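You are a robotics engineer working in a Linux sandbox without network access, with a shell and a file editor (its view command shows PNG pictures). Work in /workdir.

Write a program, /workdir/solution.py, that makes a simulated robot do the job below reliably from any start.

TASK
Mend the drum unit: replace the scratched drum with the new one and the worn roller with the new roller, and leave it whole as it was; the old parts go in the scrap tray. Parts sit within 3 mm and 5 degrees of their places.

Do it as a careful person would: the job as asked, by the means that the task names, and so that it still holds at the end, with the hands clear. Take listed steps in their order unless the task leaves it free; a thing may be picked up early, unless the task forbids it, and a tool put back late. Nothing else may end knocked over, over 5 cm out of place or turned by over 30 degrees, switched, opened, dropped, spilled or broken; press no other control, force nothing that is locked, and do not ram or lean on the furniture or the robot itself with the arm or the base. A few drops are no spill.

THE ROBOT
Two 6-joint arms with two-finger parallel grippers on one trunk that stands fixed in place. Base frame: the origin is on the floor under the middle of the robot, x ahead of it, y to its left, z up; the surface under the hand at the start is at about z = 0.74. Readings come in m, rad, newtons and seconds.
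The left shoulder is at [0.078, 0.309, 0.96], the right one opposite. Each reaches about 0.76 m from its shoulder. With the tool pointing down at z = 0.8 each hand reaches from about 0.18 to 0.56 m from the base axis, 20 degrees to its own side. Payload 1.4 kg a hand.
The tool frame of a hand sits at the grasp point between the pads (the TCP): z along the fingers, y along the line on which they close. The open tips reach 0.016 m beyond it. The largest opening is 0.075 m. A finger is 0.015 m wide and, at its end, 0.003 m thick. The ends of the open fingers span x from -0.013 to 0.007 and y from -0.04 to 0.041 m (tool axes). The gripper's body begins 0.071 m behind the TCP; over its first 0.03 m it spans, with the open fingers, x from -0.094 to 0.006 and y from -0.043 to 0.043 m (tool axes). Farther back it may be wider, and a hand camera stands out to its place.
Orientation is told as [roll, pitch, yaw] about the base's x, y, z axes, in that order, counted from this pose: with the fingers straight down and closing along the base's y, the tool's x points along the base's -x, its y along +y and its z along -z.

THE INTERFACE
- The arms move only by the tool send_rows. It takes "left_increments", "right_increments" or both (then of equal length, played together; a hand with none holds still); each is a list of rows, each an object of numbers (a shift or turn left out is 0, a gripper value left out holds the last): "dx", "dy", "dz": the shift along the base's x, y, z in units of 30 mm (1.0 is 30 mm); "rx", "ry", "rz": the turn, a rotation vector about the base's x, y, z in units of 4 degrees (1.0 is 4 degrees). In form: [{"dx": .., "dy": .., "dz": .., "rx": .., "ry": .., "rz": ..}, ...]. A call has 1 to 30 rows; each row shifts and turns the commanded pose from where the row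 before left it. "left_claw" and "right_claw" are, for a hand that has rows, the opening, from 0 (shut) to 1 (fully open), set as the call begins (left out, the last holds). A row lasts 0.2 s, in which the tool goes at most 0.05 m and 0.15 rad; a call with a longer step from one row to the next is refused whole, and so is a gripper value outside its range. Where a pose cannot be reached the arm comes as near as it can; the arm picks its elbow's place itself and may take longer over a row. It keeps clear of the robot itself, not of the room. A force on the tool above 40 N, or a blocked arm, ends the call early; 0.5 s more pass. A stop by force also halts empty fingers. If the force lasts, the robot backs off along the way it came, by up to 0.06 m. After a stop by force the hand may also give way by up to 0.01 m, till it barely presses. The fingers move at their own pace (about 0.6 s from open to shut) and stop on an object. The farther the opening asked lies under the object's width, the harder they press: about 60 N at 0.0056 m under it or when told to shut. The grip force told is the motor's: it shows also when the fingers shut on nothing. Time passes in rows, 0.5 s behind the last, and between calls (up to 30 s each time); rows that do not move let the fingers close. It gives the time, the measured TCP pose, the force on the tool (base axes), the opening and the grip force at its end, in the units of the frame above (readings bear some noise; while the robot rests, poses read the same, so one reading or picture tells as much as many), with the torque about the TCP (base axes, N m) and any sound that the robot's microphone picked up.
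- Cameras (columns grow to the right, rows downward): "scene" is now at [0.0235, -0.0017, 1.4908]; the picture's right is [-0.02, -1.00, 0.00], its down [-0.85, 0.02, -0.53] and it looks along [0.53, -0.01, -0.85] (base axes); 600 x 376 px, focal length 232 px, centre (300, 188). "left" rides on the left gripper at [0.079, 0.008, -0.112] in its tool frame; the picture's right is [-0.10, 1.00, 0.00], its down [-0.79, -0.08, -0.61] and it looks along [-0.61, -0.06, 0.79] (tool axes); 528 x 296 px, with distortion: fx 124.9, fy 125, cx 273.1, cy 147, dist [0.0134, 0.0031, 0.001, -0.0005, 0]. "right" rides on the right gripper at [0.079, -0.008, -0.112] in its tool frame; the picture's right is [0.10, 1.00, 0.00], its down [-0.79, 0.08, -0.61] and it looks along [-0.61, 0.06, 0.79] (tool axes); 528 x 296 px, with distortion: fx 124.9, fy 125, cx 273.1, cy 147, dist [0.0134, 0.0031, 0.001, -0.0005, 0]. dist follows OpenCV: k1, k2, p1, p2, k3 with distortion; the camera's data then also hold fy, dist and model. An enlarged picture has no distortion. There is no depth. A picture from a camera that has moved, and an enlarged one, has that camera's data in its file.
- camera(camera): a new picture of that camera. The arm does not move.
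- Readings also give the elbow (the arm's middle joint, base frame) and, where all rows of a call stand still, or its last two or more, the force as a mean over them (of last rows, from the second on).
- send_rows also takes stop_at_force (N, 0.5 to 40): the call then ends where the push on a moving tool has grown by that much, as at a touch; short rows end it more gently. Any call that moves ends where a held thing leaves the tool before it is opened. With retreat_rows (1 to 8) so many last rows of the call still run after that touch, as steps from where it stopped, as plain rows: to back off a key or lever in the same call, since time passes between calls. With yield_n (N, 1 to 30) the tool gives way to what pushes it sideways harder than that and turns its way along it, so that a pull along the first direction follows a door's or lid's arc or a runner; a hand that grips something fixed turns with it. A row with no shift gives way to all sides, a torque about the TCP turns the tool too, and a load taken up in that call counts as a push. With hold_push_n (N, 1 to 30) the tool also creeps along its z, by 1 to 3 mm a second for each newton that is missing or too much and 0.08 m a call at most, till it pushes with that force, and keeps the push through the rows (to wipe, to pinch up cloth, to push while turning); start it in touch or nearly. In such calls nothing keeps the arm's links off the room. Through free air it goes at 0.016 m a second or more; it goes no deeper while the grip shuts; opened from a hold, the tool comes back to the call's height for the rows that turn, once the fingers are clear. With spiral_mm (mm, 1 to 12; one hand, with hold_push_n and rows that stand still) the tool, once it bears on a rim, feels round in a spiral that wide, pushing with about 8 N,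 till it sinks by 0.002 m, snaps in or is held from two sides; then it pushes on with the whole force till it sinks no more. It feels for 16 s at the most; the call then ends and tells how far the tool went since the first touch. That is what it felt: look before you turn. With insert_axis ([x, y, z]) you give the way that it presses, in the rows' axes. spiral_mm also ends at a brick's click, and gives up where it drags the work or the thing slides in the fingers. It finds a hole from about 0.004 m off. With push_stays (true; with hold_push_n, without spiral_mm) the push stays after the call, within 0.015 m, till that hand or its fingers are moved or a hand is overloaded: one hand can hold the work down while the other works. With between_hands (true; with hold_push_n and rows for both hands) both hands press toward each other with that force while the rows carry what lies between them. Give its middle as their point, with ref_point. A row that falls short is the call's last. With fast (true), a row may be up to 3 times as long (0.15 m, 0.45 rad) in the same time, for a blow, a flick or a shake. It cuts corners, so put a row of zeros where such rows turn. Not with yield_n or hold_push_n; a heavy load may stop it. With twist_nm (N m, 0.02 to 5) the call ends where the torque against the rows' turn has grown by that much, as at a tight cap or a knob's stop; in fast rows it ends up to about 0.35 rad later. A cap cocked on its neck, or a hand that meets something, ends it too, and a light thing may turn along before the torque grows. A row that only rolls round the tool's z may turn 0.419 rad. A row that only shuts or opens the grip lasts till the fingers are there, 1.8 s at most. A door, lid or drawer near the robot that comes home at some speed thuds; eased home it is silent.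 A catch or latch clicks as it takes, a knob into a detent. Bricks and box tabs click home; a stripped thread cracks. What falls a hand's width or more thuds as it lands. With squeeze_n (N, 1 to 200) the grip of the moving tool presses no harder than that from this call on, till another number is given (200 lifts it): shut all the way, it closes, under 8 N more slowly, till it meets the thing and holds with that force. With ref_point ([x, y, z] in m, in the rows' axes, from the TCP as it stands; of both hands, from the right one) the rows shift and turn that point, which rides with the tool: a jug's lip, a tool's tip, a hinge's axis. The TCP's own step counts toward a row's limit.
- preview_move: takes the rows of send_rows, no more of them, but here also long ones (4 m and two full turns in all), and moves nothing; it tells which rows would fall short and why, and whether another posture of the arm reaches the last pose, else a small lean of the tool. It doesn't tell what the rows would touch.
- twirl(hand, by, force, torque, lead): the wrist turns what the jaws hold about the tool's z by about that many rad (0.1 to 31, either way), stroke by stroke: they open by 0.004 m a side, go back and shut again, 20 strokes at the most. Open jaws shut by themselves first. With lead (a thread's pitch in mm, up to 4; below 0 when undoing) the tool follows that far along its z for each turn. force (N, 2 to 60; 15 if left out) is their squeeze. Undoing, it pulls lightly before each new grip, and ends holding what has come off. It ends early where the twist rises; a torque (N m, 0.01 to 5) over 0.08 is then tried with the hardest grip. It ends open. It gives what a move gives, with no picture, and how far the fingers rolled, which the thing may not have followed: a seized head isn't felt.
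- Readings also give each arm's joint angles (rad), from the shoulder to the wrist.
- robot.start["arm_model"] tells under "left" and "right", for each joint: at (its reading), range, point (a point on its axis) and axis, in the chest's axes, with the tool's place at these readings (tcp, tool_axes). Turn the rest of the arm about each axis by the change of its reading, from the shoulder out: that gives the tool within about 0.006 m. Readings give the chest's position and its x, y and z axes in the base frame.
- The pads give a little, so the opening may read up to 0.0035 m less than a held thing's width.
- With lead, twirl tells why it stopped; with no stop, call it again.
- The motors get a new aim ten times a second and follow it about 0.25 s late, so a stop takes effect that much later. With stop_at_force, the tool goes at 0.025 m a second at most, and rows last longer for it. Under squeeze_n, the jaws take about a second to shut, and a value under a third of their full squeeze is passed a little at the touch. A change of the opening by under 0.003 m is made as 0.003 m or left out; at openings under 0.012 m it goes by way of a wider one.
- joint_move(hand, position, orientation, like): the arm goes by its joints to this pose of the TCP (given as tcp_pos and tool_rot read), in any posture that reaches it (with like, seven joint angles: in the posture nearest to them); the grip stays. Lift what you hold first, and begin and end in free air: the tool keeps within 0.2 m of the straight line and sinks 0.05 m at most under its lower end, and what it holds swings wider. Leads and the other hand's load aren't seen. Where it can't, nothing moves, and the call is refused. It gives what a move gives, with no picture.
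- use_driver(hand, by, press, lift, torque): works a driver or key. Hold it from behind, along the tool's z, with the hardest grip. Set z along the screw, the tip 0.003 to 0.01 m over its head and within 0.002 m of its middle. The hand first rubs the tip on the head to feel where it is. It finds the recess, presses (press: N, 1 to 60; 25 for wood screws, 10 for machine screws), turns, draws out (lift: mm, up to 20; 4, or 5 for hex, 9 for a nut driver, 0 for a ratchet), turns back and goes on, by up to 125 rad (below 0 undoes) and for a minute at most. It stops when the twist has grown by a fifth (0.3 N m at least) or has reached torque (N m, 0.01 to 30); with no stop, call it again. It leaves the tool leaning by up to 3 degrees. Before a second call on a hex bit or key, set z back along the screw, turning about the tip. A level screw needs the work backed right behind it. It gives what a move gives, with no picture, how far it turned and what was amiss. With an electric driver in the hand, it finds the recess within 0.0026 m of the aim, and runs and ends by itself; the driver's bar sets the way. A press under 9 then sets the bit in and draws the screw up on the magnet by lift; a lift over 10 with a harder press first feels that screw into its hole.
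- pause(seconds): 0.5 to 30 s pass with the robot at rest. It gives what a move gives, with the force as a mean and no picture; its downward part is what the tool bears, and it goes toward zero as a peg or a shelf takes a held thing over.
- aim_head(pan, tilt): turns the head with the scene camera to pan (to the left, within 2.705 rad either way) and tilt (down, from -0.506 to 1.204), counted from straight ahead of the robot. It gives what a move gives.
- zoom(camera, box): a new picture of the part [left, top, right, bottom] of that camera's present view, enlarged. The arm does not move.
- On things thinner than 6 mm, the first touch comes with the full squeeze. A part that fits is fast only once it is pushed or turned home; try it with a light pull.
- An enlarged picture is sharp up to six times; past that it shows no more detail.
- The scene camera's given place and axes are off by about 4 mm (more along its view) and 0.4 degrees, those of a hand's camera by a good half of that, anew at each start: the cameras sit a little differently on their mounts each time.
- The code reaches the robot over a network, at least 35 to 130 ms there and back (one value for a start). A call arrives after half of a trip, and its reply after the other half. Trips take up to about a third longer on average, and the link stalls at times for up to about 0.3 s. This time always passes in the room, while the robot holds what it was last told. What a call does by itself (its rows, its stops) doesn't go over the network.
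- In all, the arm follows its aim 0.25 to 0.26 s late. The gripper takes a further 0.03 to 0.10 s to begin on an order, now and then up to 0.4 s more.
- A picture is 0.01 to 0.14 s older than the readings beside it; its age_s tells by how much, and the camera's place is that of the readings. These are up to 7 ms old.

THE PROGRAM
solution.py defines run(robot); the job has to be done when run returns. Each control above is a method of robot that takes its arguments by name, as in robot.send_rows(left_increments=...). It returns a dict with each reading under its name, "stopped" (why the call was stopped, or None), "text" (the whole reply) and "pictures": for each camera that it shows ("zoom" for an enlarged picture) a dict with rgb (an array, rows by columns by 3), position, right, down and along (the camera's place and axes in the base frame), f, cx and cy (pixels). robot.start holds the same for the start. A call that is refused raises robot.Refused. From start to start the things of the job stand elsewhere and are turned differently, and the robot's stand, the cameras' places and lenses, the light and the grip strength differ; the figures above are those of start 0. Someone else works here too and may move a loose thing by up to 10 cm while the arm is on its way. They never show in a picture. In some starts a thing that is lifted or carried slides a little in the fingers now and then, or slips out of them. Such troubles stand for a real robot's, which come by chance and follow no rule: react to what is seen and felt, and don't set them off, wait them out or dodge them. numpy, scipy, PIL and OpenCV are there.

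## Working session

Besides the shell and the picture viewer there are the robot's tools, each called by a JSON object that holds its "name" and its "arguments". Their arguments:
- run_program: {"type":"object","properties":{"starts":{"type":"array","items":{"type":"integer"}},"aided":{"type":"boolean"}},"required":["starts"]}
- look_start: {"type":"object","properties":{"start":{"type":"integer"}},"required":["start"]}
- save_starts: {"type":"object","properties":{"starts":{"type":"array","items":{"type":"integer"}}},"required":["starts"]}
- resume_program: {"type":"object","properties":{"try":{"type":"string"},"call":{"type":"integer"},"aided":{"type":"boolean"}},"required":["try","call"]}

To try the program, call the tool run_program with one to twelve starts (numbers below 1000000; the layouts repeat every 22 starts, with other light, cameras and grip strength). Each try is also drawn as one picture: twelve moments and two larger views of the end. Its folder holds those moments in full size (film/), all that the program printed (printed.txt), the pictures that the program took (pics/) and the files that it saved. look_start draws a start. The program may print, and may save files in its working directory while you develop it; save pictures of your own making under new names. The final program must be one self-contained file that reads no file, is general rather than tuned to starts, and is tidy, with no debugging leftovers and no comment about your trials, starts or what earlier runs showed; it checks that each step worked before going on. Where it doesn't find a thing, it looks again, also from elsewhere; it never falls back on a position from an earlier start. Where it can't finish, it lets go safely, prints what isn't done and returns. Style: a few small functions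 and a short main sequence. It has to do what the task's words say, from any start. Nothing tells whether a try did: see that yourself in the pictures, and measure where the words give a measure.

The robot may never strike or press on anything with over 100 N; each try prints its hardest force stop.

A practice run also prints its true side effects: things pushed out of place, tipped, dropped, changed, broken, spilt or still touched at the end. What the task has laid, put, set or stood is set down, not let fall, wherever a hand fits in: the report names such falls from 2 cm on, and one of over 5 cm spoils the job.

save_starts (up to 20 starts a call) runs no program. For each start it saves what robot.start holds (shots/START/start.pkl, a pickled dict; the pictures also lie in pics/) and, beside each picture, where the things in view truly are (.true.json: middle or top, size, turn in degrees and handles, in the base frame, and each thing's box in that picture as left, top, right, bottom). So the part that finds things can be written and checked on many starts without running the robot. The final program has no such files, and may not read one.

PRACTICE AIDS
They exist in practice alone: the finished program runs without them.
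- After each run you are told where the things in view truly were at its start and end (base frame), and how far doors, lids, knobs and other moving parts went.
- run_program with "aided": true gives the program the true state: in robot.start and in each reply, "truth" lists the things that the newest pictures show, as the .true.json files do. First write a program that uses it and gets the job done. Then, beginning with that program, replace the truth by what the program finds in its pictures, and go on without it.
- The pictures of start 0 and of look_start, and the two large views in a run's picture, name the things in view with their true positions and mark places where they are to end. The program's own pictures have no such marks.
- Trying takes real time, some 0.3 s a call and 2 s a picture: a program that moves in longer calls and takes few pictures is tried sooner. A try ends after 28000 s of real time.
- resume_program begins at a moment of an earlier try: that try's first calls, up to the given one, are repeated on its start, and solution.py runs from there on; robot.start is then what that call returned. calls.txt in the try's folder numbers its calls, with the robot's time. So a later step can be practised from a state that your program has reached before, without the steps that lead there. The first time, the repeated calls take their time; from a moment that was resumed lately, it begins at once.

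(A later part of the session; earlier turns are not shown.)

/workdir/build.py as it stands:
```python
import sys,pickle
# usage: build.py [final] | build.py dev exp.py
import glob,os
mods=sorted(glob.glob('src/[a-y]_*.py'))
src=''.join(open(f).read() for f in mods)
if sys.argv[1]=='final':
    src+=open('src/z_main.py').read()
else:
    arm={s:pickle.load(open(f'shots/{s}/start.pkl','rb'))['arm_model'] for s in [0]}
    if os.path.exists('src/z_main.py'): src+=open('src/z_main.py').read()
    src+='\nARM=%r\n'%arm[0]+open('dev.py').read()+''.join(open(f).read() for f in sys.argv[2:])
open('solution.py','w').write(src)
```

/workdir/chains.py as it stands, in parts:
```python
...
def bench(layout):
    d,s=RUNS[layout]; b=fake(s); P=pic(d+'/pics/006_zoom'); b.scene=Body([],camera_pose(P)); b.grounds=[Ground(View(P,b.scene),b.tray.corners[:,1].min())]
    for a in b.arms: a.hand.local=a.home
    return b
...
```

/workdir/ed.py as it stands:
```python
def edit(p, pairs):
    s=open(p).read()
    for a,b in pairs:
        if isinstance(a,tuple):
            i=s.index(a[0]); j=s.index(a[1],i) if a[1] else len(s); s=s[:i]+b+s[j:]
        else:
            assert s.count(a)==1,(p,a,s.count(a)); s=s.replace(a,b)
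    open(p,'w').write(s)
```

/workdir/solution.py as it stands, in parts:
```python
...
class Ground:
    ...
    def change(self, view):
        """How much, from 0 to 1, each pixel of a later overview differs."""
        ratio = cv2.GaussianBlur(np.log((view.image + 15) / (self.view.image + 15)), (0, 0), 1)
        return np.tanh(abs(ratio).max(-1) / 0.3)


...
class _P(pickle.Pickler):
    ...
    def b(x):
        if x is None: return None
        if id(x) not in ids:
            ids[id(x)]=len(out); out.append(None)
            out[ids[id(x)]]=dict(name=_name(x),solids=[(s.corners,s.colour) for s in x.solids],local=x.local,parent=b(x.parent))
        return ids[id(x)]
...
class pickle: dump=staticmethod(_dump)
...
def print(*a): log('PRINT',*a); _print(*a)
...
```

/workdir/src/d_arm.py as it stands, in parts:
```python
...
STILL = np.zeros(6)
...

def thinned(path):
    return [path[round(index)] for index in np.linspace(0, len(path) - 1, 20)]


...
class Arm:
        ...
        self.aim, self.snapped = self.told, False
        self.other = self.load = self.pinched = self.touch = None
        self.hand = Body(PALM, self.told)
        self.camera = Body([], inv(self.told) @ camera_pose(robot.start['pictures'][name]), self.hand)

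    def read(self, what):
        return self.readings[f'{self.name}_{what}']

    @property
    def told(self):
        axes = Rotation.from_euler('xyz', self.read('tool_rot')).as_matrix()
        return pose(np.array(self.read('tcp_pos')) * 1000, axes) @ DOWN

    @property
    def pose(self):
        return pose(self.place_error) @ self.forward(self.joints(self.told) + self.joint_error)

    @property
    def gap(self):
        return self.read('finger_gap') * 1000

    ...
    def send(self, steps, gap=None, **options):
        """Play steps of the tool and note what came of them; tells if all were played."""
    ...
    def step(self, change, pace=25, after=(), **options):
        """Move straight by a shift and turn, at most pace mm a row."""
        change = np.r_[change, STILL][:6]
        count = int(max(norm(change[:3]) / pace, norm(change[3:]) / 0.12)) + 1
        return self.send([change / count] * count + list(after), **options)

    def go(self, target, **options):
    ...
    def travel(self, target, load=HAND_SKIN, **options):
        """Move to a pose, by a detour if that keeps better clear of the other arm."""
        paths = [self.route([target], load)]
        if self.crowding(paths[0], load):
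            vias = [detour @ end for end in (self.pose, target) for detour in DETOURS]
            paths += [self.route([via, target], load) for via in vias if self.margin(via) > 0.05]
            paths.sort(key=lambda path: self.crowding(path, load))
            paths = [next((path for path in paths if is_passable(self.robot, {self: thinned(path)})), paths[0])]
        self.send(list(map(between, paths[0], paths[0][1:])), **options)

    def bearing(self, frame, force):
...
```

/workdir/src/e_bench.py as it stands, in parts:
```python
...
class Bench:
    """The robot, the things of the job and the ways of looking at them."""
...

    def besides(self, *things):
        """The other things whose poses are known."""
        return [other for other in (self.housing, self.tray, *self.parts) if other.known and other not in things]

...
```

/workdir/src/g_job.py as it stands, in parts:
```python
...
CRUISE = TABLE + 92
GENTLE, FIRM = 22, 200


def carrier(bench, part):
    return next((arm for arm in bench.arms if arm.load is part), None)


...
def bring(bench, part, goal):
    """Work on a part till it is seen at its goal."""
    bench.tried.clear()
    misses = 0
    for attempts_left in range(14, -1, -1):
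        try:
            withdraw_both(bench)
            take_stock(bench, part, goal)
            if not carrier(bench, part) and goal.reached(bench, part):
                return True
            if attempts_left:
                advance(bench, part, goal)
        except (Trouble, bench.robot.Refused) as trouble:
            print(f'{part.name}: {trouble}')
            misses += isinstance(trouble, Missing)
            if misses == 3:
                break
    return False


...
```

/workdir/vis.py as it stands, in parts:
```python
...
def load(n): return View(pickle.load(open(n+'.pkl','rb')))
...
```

{"name": "run_program", "arguments": {"starts": [56,57,58,59,60,61,62,63,64,66,67,70], "aided": true}}

```text
start 56: the program ran to its end; ended at 1124 s after 834 calls; force stops 0; side effects: none; picture: runs/045_start56/film.png
truly, at the start (base frame, m): drum housing middle [0.455, -0.011, 0.77], turned -27.0 degrees; new roller middle [0.513, 0.223, 0.758], turned -19.0 degrees; new drum middle [0.527, 0.266, 0.764], turned -19.0 degrees; drum guard middle [0.453, -0.015, 0.796], turned -27.0 degrees; bearing clip middle [0.332, 0.029, 0.802], turned -27.0 degrees; bearing clip middle [0.561, -0.085, 0.802], turned -27.0 degrees; scratched drum middle [0.447, -0.028, 0.784], turned -27.0 degrees; scrap top [0.555, -0.213, 0.744], turned -90.0 degrees; memory carton middle [0.275, 0.24, 0.748], turned -98.0 degrees; roller rest middle [0.521, 0.247, 0.752], turned -19.0 degrees; scrap tray middle [0.555, -0.213, 0.756], turned -90.0 degrees; push pin middle [0.512, 0.355, 0.766], turned 90.0 degrees; memory card middle [0.435, 0.412, 0.761], turned -90.0 degrees; memory card middle [0.47, 0.412, 0.761], turned -90.0 degrees; push pin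 middle [0.512, 0.393, 0.766], turned 90.0 degrees; push pin middle [0.512, 0.431, 0.766], turned 90.0 degrees
truly, at the end (base frame, m): drum housing middle [0.455, -0.01, 0.77], turned -26.0 degrees; new roller middle [0.447, -0.027, 0.766], turned -26.0 degrees; new drum middle [0.447, -0.027, 0.784], turned -26.0 degrees; drum guard middle [0.453, -0.014, 0.796], turned -26.0 degrees; bearing clip middle [0.331, 0.029, 0.802], turned -27.0 degrees; bearing clip middle [0.561, -0.083, 0.802], turned -24.0 degrees; scratched drum middle [0.557, -0.234, 0.756], turned 0.0 degrees; worn roller middle [0.556, -0.183, 0.75], turned 0.0 degrees; scrap top [0.555, -0.213, 0.744], turned -90.0 degrees; memory card middle [0.435, 0.412, 0.761], turned -90.0 degrees; memory carton middle [0.275, 0.24, 0.748], turned -98.0 degrees; memory card middle [0.47, 0.412, 0.761], turned -90.0 degrees; push pin middle [0.512, 0.431, 0.766], turned 90.0 degrees; push pin middle [0.512, 0.393, 0.766], turned 90.0 degrees; push pin middle [0.512, 0.469, 0.766], turned 90.0 degrees; push pin middle [0.512, 0.355, 0.766], turned 90.0 degrees
clip: the clip slipped out
scratched drum: the scratched drum slipped out
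worn roller: the worn roller slipped out
new roller: the new roller slipped out
The drum unit is mended.

start 57: the program ran to its end; ended at 1076 s after 824 calls; force stops 0; side effects: none; picture: runs/045_start57/film.png
truly, at the start (base frame, m): drum housing middle [0.415, 0.021, 0.77], turned -117.0 degrees; new roller middle [0.48, 0.238, 0.758], turned 4.0 degrees; new drum middle [0.546, 0.017, 0.752], turned -88.0 degrees; drum guard middle [0.411, 0.023, 0.796], turned -117.0 degrees; bearing clip middle [0.455, 0.144, 0.802], turned -117.0 degrees; bearing clip middle [0.34, -0.084, 0.802], turned -117.0 degrees; scratched drum middle [0.398, 0.03, 0.784], turned -117.0 degrees; scrap top [0.555, -0.213, 0.744], turned -90.0 degrees; memory carton middle [0.275, 0.24, 0.748], turned -98.0 degrees; roller rest middle [0.478, 0.263, 0.752], turned 4.0 degrees; push pin middle [0.512, 0.355, 0.766], turned 90.0 degrees; memory card middle [0.435, 0.412, 0.761], turned -90.0 degrees; memory card middle [0.47, 0.412, 0.761], turned -90.0 degrees; push pin middle [0.512, 0.393, 0.766], turned 90.0 degrees; push pin middle [0.512, 0.431, 0.766], turned 90.0 degrees; scrap tray middle [0.555, -0.213, 0.756], turned -90.0 degrees
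truly, at the end (base frame, m): drum housing middle [0.416, 0.022, 0.77], turned -117.0 degrees; new roller middle [0.399, 0.031, 0.766], turned -117.0 degrees; new drum middle [0.399, 0.03, 0.784], turned -117.0 degrees; drum guard middle [0.412, 0.024, 0.796], turned -117.0 degrees; bearing clip middle [0.456, 0.145, 0.802], turned -118.0 degrees; bearing clip middle [0.341, -0.084, 0.802], turned -116.0 degrees; scratched drum middle [0.559, -0.234, 0.756], turned 180.0 degrees; worn roller middle [0.558, -0.185, 0.75], turned -180.0 degrees; scrap top [0.557, -0.214, 0.744], turned -90.0 degrees; memory card middle [0.435, 0.412, 0.761], turned -90.0 degrees; memory carton middle [0.275, 0.24, 0.748], turned -98.0 degrees; memory card middle [0.47, 0.412, 0.761], turned -90.0 degrees; push pin middle [0.512, 0.431, 0.766], turned 90.0 degrees; push pin middle [0.512, 0.393, 0.766], turned 90.0 degrees; push pin middle [0.512, 0.469, 0.766], turned 90.0 degrees; push pin middle [0.512, 0.355, 0.766], turned 90.0 degrees
guard: the guard slipped out
worn roller: the worn roller slipped out
new drum: the new drum catches on the housing
guard: the guard slipped out
The drum unit is mended.

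start 58: the program ran to its end; ended at 1196 s after 799 calls; force stops 0; side effects: none; picture: runs/045_start58/film.png
truly, at the start (base frame, m): drum housing middle [0.459, -0.077, 0.77], turned -118.0 degrees; new roller middle [0.55, 0.105, 0.758], turned 0.0 degrees; new drum middle [0.519, 0.175, 0.757], turned 167.0 degrees; drum guard middle [0.455, -0.075, 0.796], turned -118.0 degrees; bearing clip middle [0.502, 0.045, 0.802], turned -118.0 degrees; bearing clip middle [0.382, -0.182, 0.802], turned -118.0 degrees; scratched drum middle [0.442, -0.069, 0.784], turned -118.0 degrees; scrap top [0.555, -0.313, 0.744], turned -90.0 degrees; memory carton middle [0.275, 0.14, 0.748], turned -98.0 degrees; memory card middle [0.435, 0.312, 0.761], turned -90.0 degrees; push pin middle [0.512, 0.255, 0.766], turned 90.0 degrees; memory card middle [0.47, 0.312, 0.761], turned -90.0 degrees; push pin middle [0.512, 0.293, 0.766], turned 90.0 degrees; roller rest middle [0.55, 0.13, 0.752], turned 0.0 degrees; scrap tray middle [0.555, -0.313, 0.756], turned -90.0 degrees; push pin middle [0.512, 0.331, 0.766], turned 90.0 degrees
truly, at the end (base frame, m): drum housing middle [0.463, -0.07, 0.77], turned -118.0 degrees; new roller middle [0.446, -0.06, 0.766], turned -118.0 degrees; new drum middle [0.446, -0.06, 0.784], turned 62.0 degrees; drum guard middle [0.459, -0.067, 0.796], turned -118.0 degrees; bearing clip middle [0.507, 0.052, 0.802], turned -118.0 degrees; bearing clip middle [0.385, -0.173, 0.802], turned 61.0 degrees; scratched drum middle [0.557, -0.334, 0.756], turned 180.0 degrees; worn roller middle [0.56, -0.284, 0.75], turned -180.0 degrees; scrap top [0.556, -0.314, 0.744], turned -90.0 degrees; memory card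 middle [0.435, 0.312, 0.761], turned -90.0 degrees; memory card middle [0.47, 0.312, 0.761], turned -90.0 degrees; push pin middle [0.512, 0.369, 0.766], turned 90.0 degrees; push pin middle [0.512, 0.331, 0.766], turned 90.0 degrees; push pin middle [0.512, 0.293, 0.766], turned 90.0 degrees; memory carton middle [0.275, 0.14, 0.748], turned -98.0 degrees; push pin middle [0.512, 0.255, 0.766], turned 90.0 degrees
guard: the guard slipped out
clip: the clip slipped out
new roller: the new roller slipped out
new drum: the grip missed the new drum
new drum: the grip missed the new drum
clip: the clip catches on the housing
The drum unit is mended.

start 59: the program ran to its end; ended at 1902 s after 660 calls; force stops 0; side effects: none; picture: runs/045_start59/film.png
truly, at the start (base frame, m): drum housing middle [0.497, 0.033, 0.77], turned -75.0 degrees; new roller middle [0.584, 0.252, 0.758], turned 3.0 degrees; new drum middle [0.581, 0.297, 0.764], turned 3.0 degrees; drum guard middle [0.493, 0.031, 0.796], turned -75.0 degrees; bearing clip middle [0.446, 0.151, 0.802], turned -75.0 degrees; bearing clip middle [0.512, -0.096, 0.802], turned -75.0 degrees; scratched drum middle [0.479, 0.028, 0.784], turned -75.0 degrees; scrap top [0.655, -0.213, 0.744], turned -90.0 degrees; memory carton middle [0.375, 0.24, 0.748], turned -98.0 degrees; memory card middle [0.535, 0.412, 0.761], turned -90.0 degrees; memory card middle [0.57, 0.412, 0.761], turned -90.0 degrees; push pin middle [0.612, 0.469, 0.766], turned 90.0 degrees; push pin middle [0.612, 0.431, 0.766], turned 90.0 degrees; scrap tray middle [0.655, -0.213, 0.756], turned -90.0 degrees; push pin middle [0.612, 0.393, 0.766], turned 90.0 degrees; push pin middle [0.612, 0.355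, 0.766], turned 90.0 degrees
truly, at the end (base frame, m): drum housing middle [0.279, -0.107, 0.77], turned 92.0 degrees; new roller middle [0.584, 0.252, 0.758], turned 3.0 degrees; new drum middle [0.581, 0.297, 0.764], turned 3.0 degrees; drum guard middle [0.38, -0.11, 0.761], turned 93.0 degrees; bearing clip middle [0.25, -0.236, 0.757], turned 92.0 degrees; bearing clip middle [0.239, 0.02, 0.757], turned 92.0 degrees; scratched drum middle [0.255, -0.107, 0.77], turned 92.0 degrees; worn roller middle [0.266, -0.107, 0.784], turned 92.0 degrees; scrap top [0.655, -0.213, 0.744], turned -90.0 degrees; memory carton middle [0.375, 0.24, 0.748], turned -98.0 degrees; memory card middle [0.535, 0.412, 0.761], turned -90.0 degrees; memory card middle [0.57, 0.412, 0.761], turned -90.0 degrees; push pin middle [0.612, 0.431, 0.766], turned 90.0 degrees; push pin middle [0.612, 0.393, 0.766], turned 90.0 degrees; push pin middle [0.612, 0.469, 0.766], turned 90.0 degrees; push pin middle [0.612, 0.355, 0.766], turned 90.0 degrees
guard: the guard slipped out
guard: the guard slipped out
guard: the housing is not to be seen
guard: the housing is not to be seen
clip: the housing is not to be seen
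clip: the housing is not to be seen
clip: the housing is not to be seen
Not done: the guard is not fitted; the clip is not fitted; the clip is not fitted; the scratched drum is not in the scrap tray; the worn roller is not in the scrap tray; the new roller is not fitted; the new drum is not fitted.

start 60: the program ran to its end; ended at 870 s after 695 calls; force stops 0; side effects: none; picture: runs/045_start60/film.png
truly, at the start (base frame, m): drum housing middle [0.507, 0.077, 0.77], turned -72.0 degrees; new roller middle [0.594, 0.276, 0.758], turned -15.0 degrees; new drum middle [0.606, 0.32, 0.764], turned -15.0 degrees; drum guard middle [0.503, 0.075, 0.796], turned -72.0 degrees; bearing clip middle [0.449, 0.192, 0.802], turned -72.0 degrees; bearing clip middle [0.529, -0.051, 0.802], turned -72.0 degrees; scratched drum middle [0.489, 0.071, 0.784], turned -72.0 degrees; scrap top [0.605, -0.163, 0.744], turned -90.0 degrees; memory carton middle [0.325, 0.29, 0.748], turned -98.0 degrees; memory card middle [0.485, 0.462, 0.761], turned -90.0 degrees; memory card middle [0.52, 0.462, 0.761], turned -90.0 degrees; push pin middle [0.562, 0.481, 0.766], turned 90.0 degrees; push pin middle [0.562, 0.519, 0.766], turned 90.0 degrees; push pin middle [0.562, 0.443, 0.766], turned 90.0 degrees; scrap tray middle [0.605, -0.163, 0.756], turned -90.0 degrees; push pin middle [0.562, 0.405, 0.766], turned 90.0 degrees
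truly, at the end (base frame, m): drum housing middle [0.505, 0.077, 0.77], turned -71.0 degrees; new roller middle [0.487, 0.071, 0.766], turned -71.0 degrees; new drum middle [0.487, 0.071, 0.784], turned -71.0 degrees; drum guard middle [0.501, 0.075, 0.796], turned -71.0 degrees; bearing clip middle [0.446, 0.192, 0.802], turned -72.0 degrees; bearing clip middle [0.529, -0.05, 0.802], turned -72.0 degrees; scratched drum middle [0.609, -0.191, 0.756], turned 179.0 degrees; worn roller middle [0.61, -0.145, 0.75], turned 179.0 degrees; scrap top [0.606, -0.163, 0.744], turned -90.0 degrees; memory carton middle [0.325, 0.29, 0.748], turned -98.0 degrees; memory card middle [0.485, 0.462, 0.761], turned -90.0 degrees; memory card middle [0.52, 0.462, 0.761], turned -90.0 degrees; push pin middle [0.562, 0.405, 0.766], turned 90.0 degrees; push pin middle [0.562, 0.443, 0.766], turned 90.0 degrees; push pin middle [0.562, 0.481, 0.766], turned 90.0 degrees; push pin middle [0.562, 0.519, 0.766], turned 90.0 degrees
guard: the guard slipped out
worn roller: the worn roller slipped out
worn roller: the worn roller is not where it was
new drum: the new drum slipped out
The drum unit is mended.

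start 61: the program ran to its end; ended at 1212 s after 704 calls; force stops 0; side effects: none; picture: runs/045_start61/film.png
truly, at the start (base frame, m): drum housing middle [0.386, -0.01, 0.77], turned -140.0 degrees; new roller middle [0.533, 0.162, 0.758], turned 12.0 degrees; new drum middle [0.524, 0.206, 0.764], turned 12.0 degrees; drum guard middle [0.383, -0.007, 0.796], turned -140.0 degrees; bearing clip middle [0.472, 0.087, 0.802], turned -140.0 degrees; bearing clip middle [0.276, -0.078, 0.802], turned -140.0 degrees; scratched drum middle [0.374, 0.004, 0.784], turned -140.0 degrees; scrap top [0.555, -0.263, 0.744], turned -90.0 degrees; memory carton middle [0.275, 0.19, 0.748], turned -98.0 degrees; roller rest middle [0.528, 0.186, 0.752], turned 12.0 degrees; push pin middle [0.512, 0.305, 0.766], turned 90.0 degrees; memory card middle [0.435, 0.362, 0.761], turned -90.0 degrees; memory card middle [0.47, 0.362, 0.761], turned -90.0 degrees; push pin middle [0.512, 0.343, 0.766], turned 90.0 degrees; push pin middle [0.512, 0.381, 0.766], turned 90.0 degrees; scrap tray middle [0.555, -0.263, 0.756], turned -90.0 degrees
truly, at the end (base frame, m): drum housing middle [0.385, -0.01, 0.77], turned -139.0 degrees; new roller middle [0.373, 0.005, 0.766], turned 41.0 degrees; new drum middle [0.372, 0.004, 0.784], turned 41.0 degrees; drum guard middle [0.382, -0.007, 0.796], turned -139.0 degrees; bearing clip middle [0.469, 0.088, 0.802], turned -138.0 degrees; bearing clip middle [0.275, -0.08, 0.802], turned -139.0 degrees; scratched drum middle [0.557, -0.294, 0.756], turned -180.0 degrees; worn roller middle [0.556, -0.238, 0.75], turned -180.0 degrees; scrap top [0.555, -0.265, 0.744], turned -90.0 degrees; memory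 card middle [0.435, 0.362, 0.761], turned -90.0 degrees; memory card middle [0.47, 0.362, 0.761], turned -90.0 degrees; memory carton middle [0.275, 0.19, 0.748], turned -98.0 degrees; push pin middle [0.512, 0.419, 0.766], turned 90.0 degrees; push pin middle [0.512, 0.381, 0.766], turned 90.0 degrees; push pin middle [0.512, 0.343, 0.766], turned 90.0 degrees; push pin middle [0.512, 0.305, 0.766], turned 90.0 degrees
clip: the clip slipped out
clip: the clip slipped out
guard: the guard slipped out
The drum unit is mended.

start 62: the program ran to its end; ended at 1028 s after 764 calls; force stops 0; side effects: none; picture: runs/045_start62/film.png
truly, at the start (base frame, m): drum housing middle [0.398, 0.004, 0.77], turned -55.0 degrees; new roller middle [0.49, 0.182, 0.758], turned -1.0 degrees; new drum middle [0.492, 0.227, 0.764], turned -1.0 degrees; drum guard middle [0.394, 0.001, 0.796], turned -55.0 degrees; bearing clip middle [0.308, 0.097, 0.802], turned -55.0 degrees; bearing clip middle [0.456, -0.111, 0.802], turned -55.0 degrees; scratched drum middle [0.382, -0.007, 0.784], turned -55.0 degrees; scrap top [0.555, -0.213, 0.744], turned -90.0 degrees; memory carton middle [0.275, 0.24, 0.748], turned -98.0 degrees; roller rest middle [0.491, 0.207, 0.752], turned -1.0 degrees; push pin middle [0.512, 0.355, 0.766], turned 90.0 degrees; memory card middle [0.435, 0.412, 0.761], turned -90.0 degrees; memory card middle [0.47, 0.412, 0.761], turned -90.0 degrees; push pin middle [0.512, 0.393, 0.766], turned 90.0 degrees; scrap tray middle [0.555, -0.213, 0.756], turned -90.0 degrees; push pin middle [0.512, 0.431, 0.766], turned 90.0 degrees
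truly, at the end (base frame, m): drum housing middle [0.392, 0.006, 0.77], turned -55.0 degrees; new roller middle [0.377, -0.006, 0.766], turned -55.0 degrees; new drum middle [0.377, -0.005, 0.784], turned -55.0 degrees; drum guard middle [0.388, 0.003, 0.796], turned -55.0 degrees; bearing clip middle [0.303, 0.1, 0.802], turned -55.0 degrees; bearing clip middle [0.45, -0.11, 0.802], turned -56.0 degrees; scratched drum middle [0.558, -0.234, 0.756], turned 180.0 degrees; worn roller middle [0.556, -0.184, 0.75], turned 180.0 degrees; scrap top [0.555, -0.213, 0.744], turned -90.0 degrees; memory card middle [0.435, 0.412, 0.761], turned -90.0 degrees; memory carton middle [0.275, 0.24, 0.748], turned -98.0 degrees; memory card middle [0.47, 0.412, 0.761], turned -90.0 degrees; push pin middle [0.512, 0.431, 0.766], turned 90.0 degrees; push pin middle [0.512, 0.393, 0.766], turned 90.0 degrees; push pin middle [0.512, 0.469, 0.766], turned 90.0 degrees; push pin middle [0.512, 0.355, 0.766], turned 90.0 degrees
scratched drum: the scratched drum slipped out
worn roller: the worn roller slipped out
guard: the guard slipped out
The drum unit is mended.

start 63: the program ran to its end; ended at 11049 s after 1671 calls; force stops 0; side effects: wj clip2 on the floor; picture: runs/045_start63/film.png
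truly, at the start (base frame, m): drum housing middle [0.412, 0.025, 0.77], turned -131.0 degrees; new roller middle [0.506, 0.22, 0.758], turned 4.0 degrees; new drum middle [0.503, 0.265, 0.764], turned 4.0 degrees; drum guard middle [0.409, 0.028, 0.796], turned -131.0 degrees; bearing clip middle [0.482, 0.134, 0.802], turned -131.0 degrees; bearing clip middle [0.314, -0.059, 0.802], turned -131.0 degrees; scratched drum middle [0.398, 0.037, 0.784], turned -131.0 degrees; worn roller middle [0.398, 0.037, 0.766], turned -131.0 degrees; scrap top [0.555, -0.213, 0.744], turned -90.0 degrees; memory card middle [0.435, 0.412, 0.761], turned -90.0 degrees; memory card middle [0.47, 0.412, 0.761], turned -90.0 degrees; memory carton middle [0.275, 0.24, 0.748], turned -98.0 degrees; push pin middle [0.512, 0.469, 0.766], turned 90.0 degrees; push pin middle [0.512, 0.431, 0.766], turned 90.0 degrees; push pin middle [0.512, 0.393, 0.766], turned 90.0 degrees; push pin middle [0.512, 0.355, 0.766], turned 90.0 degrees
truly, at the end (base frame, m): drum housing middle [0.395, 0.019, 0.77], turned -117.0 degrees; new roller middle [0.377, 0.027, 0.766], turned -117.0 degrees; new drum middle [0.378, 0.028, 0.784], turned -117.0 degrees; drum guard middle [0.525, -0.028, 0.761], turned -130.0 degrees; bearing clip middle [0.436, 0.141, 0.802], turned -117.0 degrees; bearing clip middle [0.726, -0.053, 0.007], turned -82.0 degrees; scratched drum middle [0.564, -0.24, 0.756], turned -180.0 degrees; worn roller middle [0.558, -0.191, 0.75], turned -180.0 degrees; scrap top [0.555, -0.211, 0.744], turned -90.0 degrees; scrap tray middle [0.555, -0.211, 0.756], turned -90.0 degrees
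clip: the clip slipped out
clip: the clip is lost from sight
clip: the clip is lost from sight
clip: the grip missed the clip
clip: the clip is not to be seen
clip: the clip is not where it was
clip: no way to move the clip is found
clip: the clip is not where it was
clip: the clip is not to be seen
scratched drum: the scratched drum slipped out
worn roller: the worn roller slipped out
worn roller: the grip missed the worn roller
worn roller: the grip missed the worn roller
worn roller: the grip missed the worn roller
worn roller: the grip missed the worn roller
clip: the clip is lost from sight
clip: the clip is not where it was
clip: the clip is not where it was
clip: the clip is not where it was
clip: no way to move the clip is found
clip: the grip missed the clip
clip: no way to move the clip is found
clip: the clip is not where it was
clip: the clip is not where it was
clip: the clip is not where it was
clip: the clip is not where it was
clip: the clip is lost from sight
clip: row 1 steps farther than a row can; nothing moved
clip: row 1 steps farther than a row can; nothing moved
clip: row 1 steps farther than a row can; nothing moved
Not done: the guard is not fitted; the clip is not fitted.

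start 64: the program ran to its end; ended at 2626 s after 704 calls; force stops 0; side effects: none; picture: runs/045_start64/film.png
truly, at the start (base frame, m): drum housing middle [0.457, 0.068, 0.77], turned -82.0 degrees; new roller middle [0.577, 0.287, 0.758], turned 1.0 degrees; new drum middle [0.577, 0.332, 0.764], turned 1.0 degrees; drum guard middle [0.452, 0.068, 0.796], turned -82.0 degrees; bearing clip middle [0.42, 0.192, 0.802], turned -82.0 degrees; bearing clip middle [0.455, -0.061, 0.802], turned -82.0 degrees; scratched drum middle [0.438, 0.066, 0.784], turned -82.0 degrees; scrap top [0.555, -0.163, 0.744], turned -90.0 degrees; memory carton middle [0.275, 0.29, 0.748], turned -98.0 degrees; scrap tray middle [0.555, -0.163, 0.756], turned -90.0 degrees; push pin middle [0.512, 0.405, 0.766], turned 90.0 degrees; memory card middle [0.435, 0.462, 0.761], turned -90.0 degrees; roller rest middle [0.577, 0.312, 0.752], turned 1.0 degrees; memory card middle [0.47, 0.462, 0.761], turned -90.0 degrees; push pin middle [0.512, 0.443, 0.766], turned 90.0 degrees; push pin middle [0.512, 0.481, 0.766], turned 90.0 degrees
truly, at the end (base frame, m): drum housing middle [0.454, 0.068, 0.77], turned -82.0 degrees; new roller middle [0.435, 0.066, 0.766], turned -82.0 degrees; new drum middle [0.435, 0.065, 0.784], turned -82.0 degrees; drum guard middle [0.318, 0.072, 0.761], turned -82.0 degrees; bearing clip middle [0.314, 0.334, 0.752], turned -83.0 degrees; bearing clip middle [0.319, -0.109, 0.752], turned -82.0 degrees; scratched drum middle [0.559, -0.172, 0.756], turned 179.0 degrees; worn roller middle [0.556, -0.131, 0.75], turned 179.0 degrees; scrap top [0.556, -0.159, 0.744], turned -91.0 degrees; push pin middle [0.512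, 0.443, 0.766], turned 90.0 degrees; push pin middle [0.512, 0.405, 0.766], turned 90.0 degrees; push pin middle [0.512, 0.481, 0.766], turned 90.0 degrees; finned cooler middle [0.597, 0.432, 0.762], turned -90.0 degrees; cooler holder middle [0.53, 0.462, 0.749], turned -90.0 degrees; memory card middle [0.47, 0.462, 0.761], turned -90.0 degrees; push pin middle [0.512, 0.519, 0.766], turned 90.0 degrees
worn roller: the worn roller slipped out
clip: the clip slipped out
clip: the grip missed the clip
clip: the grip missed the clip
clip: the clip is not where it was
clip: the clip is lost from sight
clip: the clip is not where it was
clip: the clip is not where it was
clip: the grip missed the clip
clip: the arm was held up
clip: row 1 steps farther than a row can; nothing moved
clip: row 1 steps farther than a row can; nothing moved
clip: row 1 steps farther than a row can; nothing moved
clip: row 1 steps farther than a row can; nothing moved
clip: row 1 steps farther than a row can; nothing moved
clip: row 1 steps farther than a row can; nothing moved
Not done: the guard is not fitted; the clip is not fitted; the clip is not fitted.

start 66: the program ran to its end; ended at 1151 s after 823 calls; force stops 0; side effects: none; picture: runs/045_start66/film.png
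truly, at the start (base frame, m): drum housing middle [0.441, -0.073, 0.77], turned -88.0 degrees; new roller middle [0.486, 0.13, 0.758], turned 15.0 degrees; new drum middle [0.474, 0.173, 0.764], turned 15.0 degrees; drum guard middle [0.436, -0.073, 0.796], turned -88.0 degrees; bearing clip middle [0.418, 0.055, 0.802], turned -88.0 degrees; bearing clip middle [0.425, -0.201, 0.802], turned -88.0 degrees; scratched drum middle [0.422, -0.073, 0.784], turned -88.0 degrees; scrap top [0.555, -0.313, 0.744], turned -90.0 degrees; memory card middle [0.435, 0.312, 0.761], turned -90.0 degrees; memory card middle [0.47, 0.312, 0.761], turned -90.0 degrees; push pin middle [0.512, 0.369, 0.766], turned 90.0 degrees; push pin middle [0.512, 0.331, 0.766], turned 90.0 degrees; push pin middle [0.512, 0.293, 0.766], turned 90.0 degrees; main board middle [0.52, 0.54, 0.759], turned -90.0 degrees; push pin middle [0.512, 0.255, 0.766], turned 90.0 degrees; cooler holder middle [0.53, 0.312, 0.749], turned -90.0 degrees
truly, at the end (base frame, m): drum housing middle [0.442, -0.075, 0.77], turned -88.0 degrees; new roller middle [0.423, -0.075, 0.766], turned -88.0 degrees; new drum middle [0.423, -0.075, 0.784], turned -88.0 degrees; drum guard middle [0.438, -0.075, 0.796], turned -88.0 degrees; bearing clip middle [0.42, 0.052, 0.802], turned -89.0 degrees; bearing clip middle [0.427, -0.204, 0.802], turned -89.0 degrees; scratched drum middle [0.556, -0.334, 0.756], turned 180.0 degrees; worn roller middle [0.56, -0.285, 0.75], turned 180.0 degrees; scrap top [0.555, -0.313, 0.744], turned -90.0 degrees; memory card middle [0.435, 0.312, 0.761], turned -90.0 degrees; memory card middle [0.47, 0.312, 0.761], turned -90.0 degrees; push pin middle [0.512, 0.369, 0.766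], turned 90.0 degrees; push pin middle [0.512, 0.331, 0.766], turned 90.0 degrees; memory carton middle [0.275, 0.14, 0.748], turned -98.0 degrees; push pin middle [0.512, 0.293, 0.766], turned 90.0 degrees; push pin middle [0.512, 0.255, 0.766], turned 90.0 degrees
scratched drum: the scratched drum slipped out
new drum: the new drum slipped out
clip: the clip slipped out
The drum unit is mended.

start 67: the program ran to its end; ended at 1156 s after 933 calls; force stops 0; side effects: none; picture: runs/045_start67/film.png
truly, at the start (base frame, m): drum housing middle [0.428, 0.124, 0.77], turned -69.0 degrees; new roller middle [0.524, 0.341, 0.758], turned -8.0 degrees; new drum middle [0.53, 0.386, 0.764], turned -8.0 degrees; drum guard middle [0.424, 0.122, 0.796], turned -69.0 degrees; bearing clip middle [0.364, 0.237, 0.802], turned -69.0 degrees; bearing clip middle [0.456, -0.003, 0.802], turned -69.0 degrees; scratched drum middle [0.41, 0.117, 0.784], turned -69.0 degrees; scrap top [0.555, -0.113, 0.744], turned -90.0 degrees; memory carton middle [0.275, 0.34, 0.748], turned -98.0 degrees; roller rest middle [0.527, 0.366, 0.752], turned -8.0 degrees; push pin middle [0.512, 0.455, 0.766], turned 90.0 degrees; memory card middle [0.435, 0.512, 0.761], turned -90.0 degrees; push pin middle [0.512, 0.493, 0.766], turned 90.0 degrees; memory card middle [0.47, 0.512, 0.761], turned -90.0 degrees; push pin middle [0.512, 0.531, 0.766], turned 90.0 degrees; cooler holder middle [0.53, 0.512, 0.749], turned -90.0 degrees
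truly, at the end (base frame, m): drum housing middle [0.464, 0.122, 0.77], turned -77.0 degrees; new roller middle [0.446, 0.116, 0.766], turned -77.0 degrees; new drum middle [0.445, 0.117, 0.784], turned -77.0 degrees; drum guard middle [0.459, 0.121, 0.796], turned -77.0 degrees; bearing clip middle [0.416, 0.242, 0.802], turned -77.0 degrees; bearing clip middle [0.475, -0.007, 0.802], turned -78.0 degrees; scratched drum middle [0.562, -0.133, 0.756], turned 180.0 degrees; worn roller middle [0.555, -0.084, 0.75], turned 180.0 degrees; scrap top [0.555, -0.113, 0.744], turned -90.0 degrees; memory carton middle [0.275, 0.34, 0.748], turned -98.0 degrees; memory card middle [0.435, 0.512, 0.761], turned -90.0 degrees; memory card middle [0.47, 0.512, 0.761], turned -90.0 degrees; push pin middle [0.512, 0.455, 0.766], turned 90.0 degrees; push pin middle [0.512, 0.493, 0.766], turned 90.0 degrees; push pin middle [0.512, 0.531, 0.766], turned 90.0 degrees; push pin middle [0.512, 0.569, 0.766], turned 90.0 degrees
guard: the guard slipped out
scratched drum: the scratched drum slipped out
new roller: the grip missed the new roller
new roller: the new roller slipped out
new roller: the new roller catches on the housing
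new roller: the new roller catches on the housing
The drum unit is mended.

start 70: the program ran to its end; ended at 1322 s after 818 calls; force stops 0; side effects: none; picture: runs/045_start70/film.png
truly, at the start (base frame, m): drum housing middle [0.494, 0.05, 0.77], turned -52.0 degrees; new roller middle [0.589, 0.274, 0.758], turned -16.0 degrees; new drum middle [0.601, 0.317, 0.764], turned -16.0 degrees; drum guard middle [0.49, 0.048, 0.796], turned -52.0 degrees; bearing clip middle [0.4, 0.14, 0.802], turned -52.0 degrees; bearing clip middle [0.557, -0.063, 0.802], turned -52.0 degrees; scratched drum middle [0.478, 0.039, 0.784], turned -52.0 degrees; scrap top [0.605, -0.163, 0.744], turned -90.0 degrees; memory carton middle [0.325, 0.29, 0.748], turned -98.0 degrees; memory card middle [0.485, 0.462, 0.761], turned -90.0 degrees; push pin middle [0.562, 0.405, 0.766], turned 90.0 degrees; roller rest middle [0.596, 0.298, 0.752], turned -16.0 degrees; memory card middle [0.52, 0.462, 0.761], turned -90.0 degrees; push pin middle [0.562, 0.443, 0.766], turned 90.0 degrees; scrap tray middle [0.605, -0.163, 0.756], turned -90.0 degrees; push pin middle [0.562, 0.481, 0.766], turned 90.0 degrees
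truly, at the end (base frame, m): drum housing middle [0.494, 0.047, 0.77], turned -53.0 degrees; new roller middle [0.479, 0.036, 0.766], turned -53.0 degrees; new drum middle [0.479, 0.035, 0.784], turned -53.0 degrees; drum guard middle [0.49, 0.045, 0.796], turned -53.0 degrees; bearing clip middle [0.401, 0.138, 0.802], turned 128.0 degrees; bearing clip middle [0.556, -0.066, 0.802], turned -51.0 degrees; scratched drum middle [0.618, -0.186, 0.756], turned 0.0 degrees; worn roller middle [0.61, -0.133, 0.75], turned 180.0 degrees; scrap top [0.605, -0.163, 0.744], turned -90.0 degrees; memory carton middle [0.325, 0.29, 0.748], turned -98.0 degrees; memory card middle [0.485, 0.462, 0.761], turned -90.0 degrees; memory card middle [0.52, 0.462, 0.761], turned -90.0 degrees; push pin middle [0.562, 0.405, 0.766], turned 90.0 degrees; push pin middle [0.562, 0.443, 0.766], turned 90.0 degrees; push pin middle [0.562, 0.481, 0.766], turned 90.0 degrees; push pin middle [0.562, 0.519, 0.766], turned 90.0 degrees
new drum: the new drum slipped out
clip: the clip slipped out
guard: the guard slipped out
The drum unit is mended.
```

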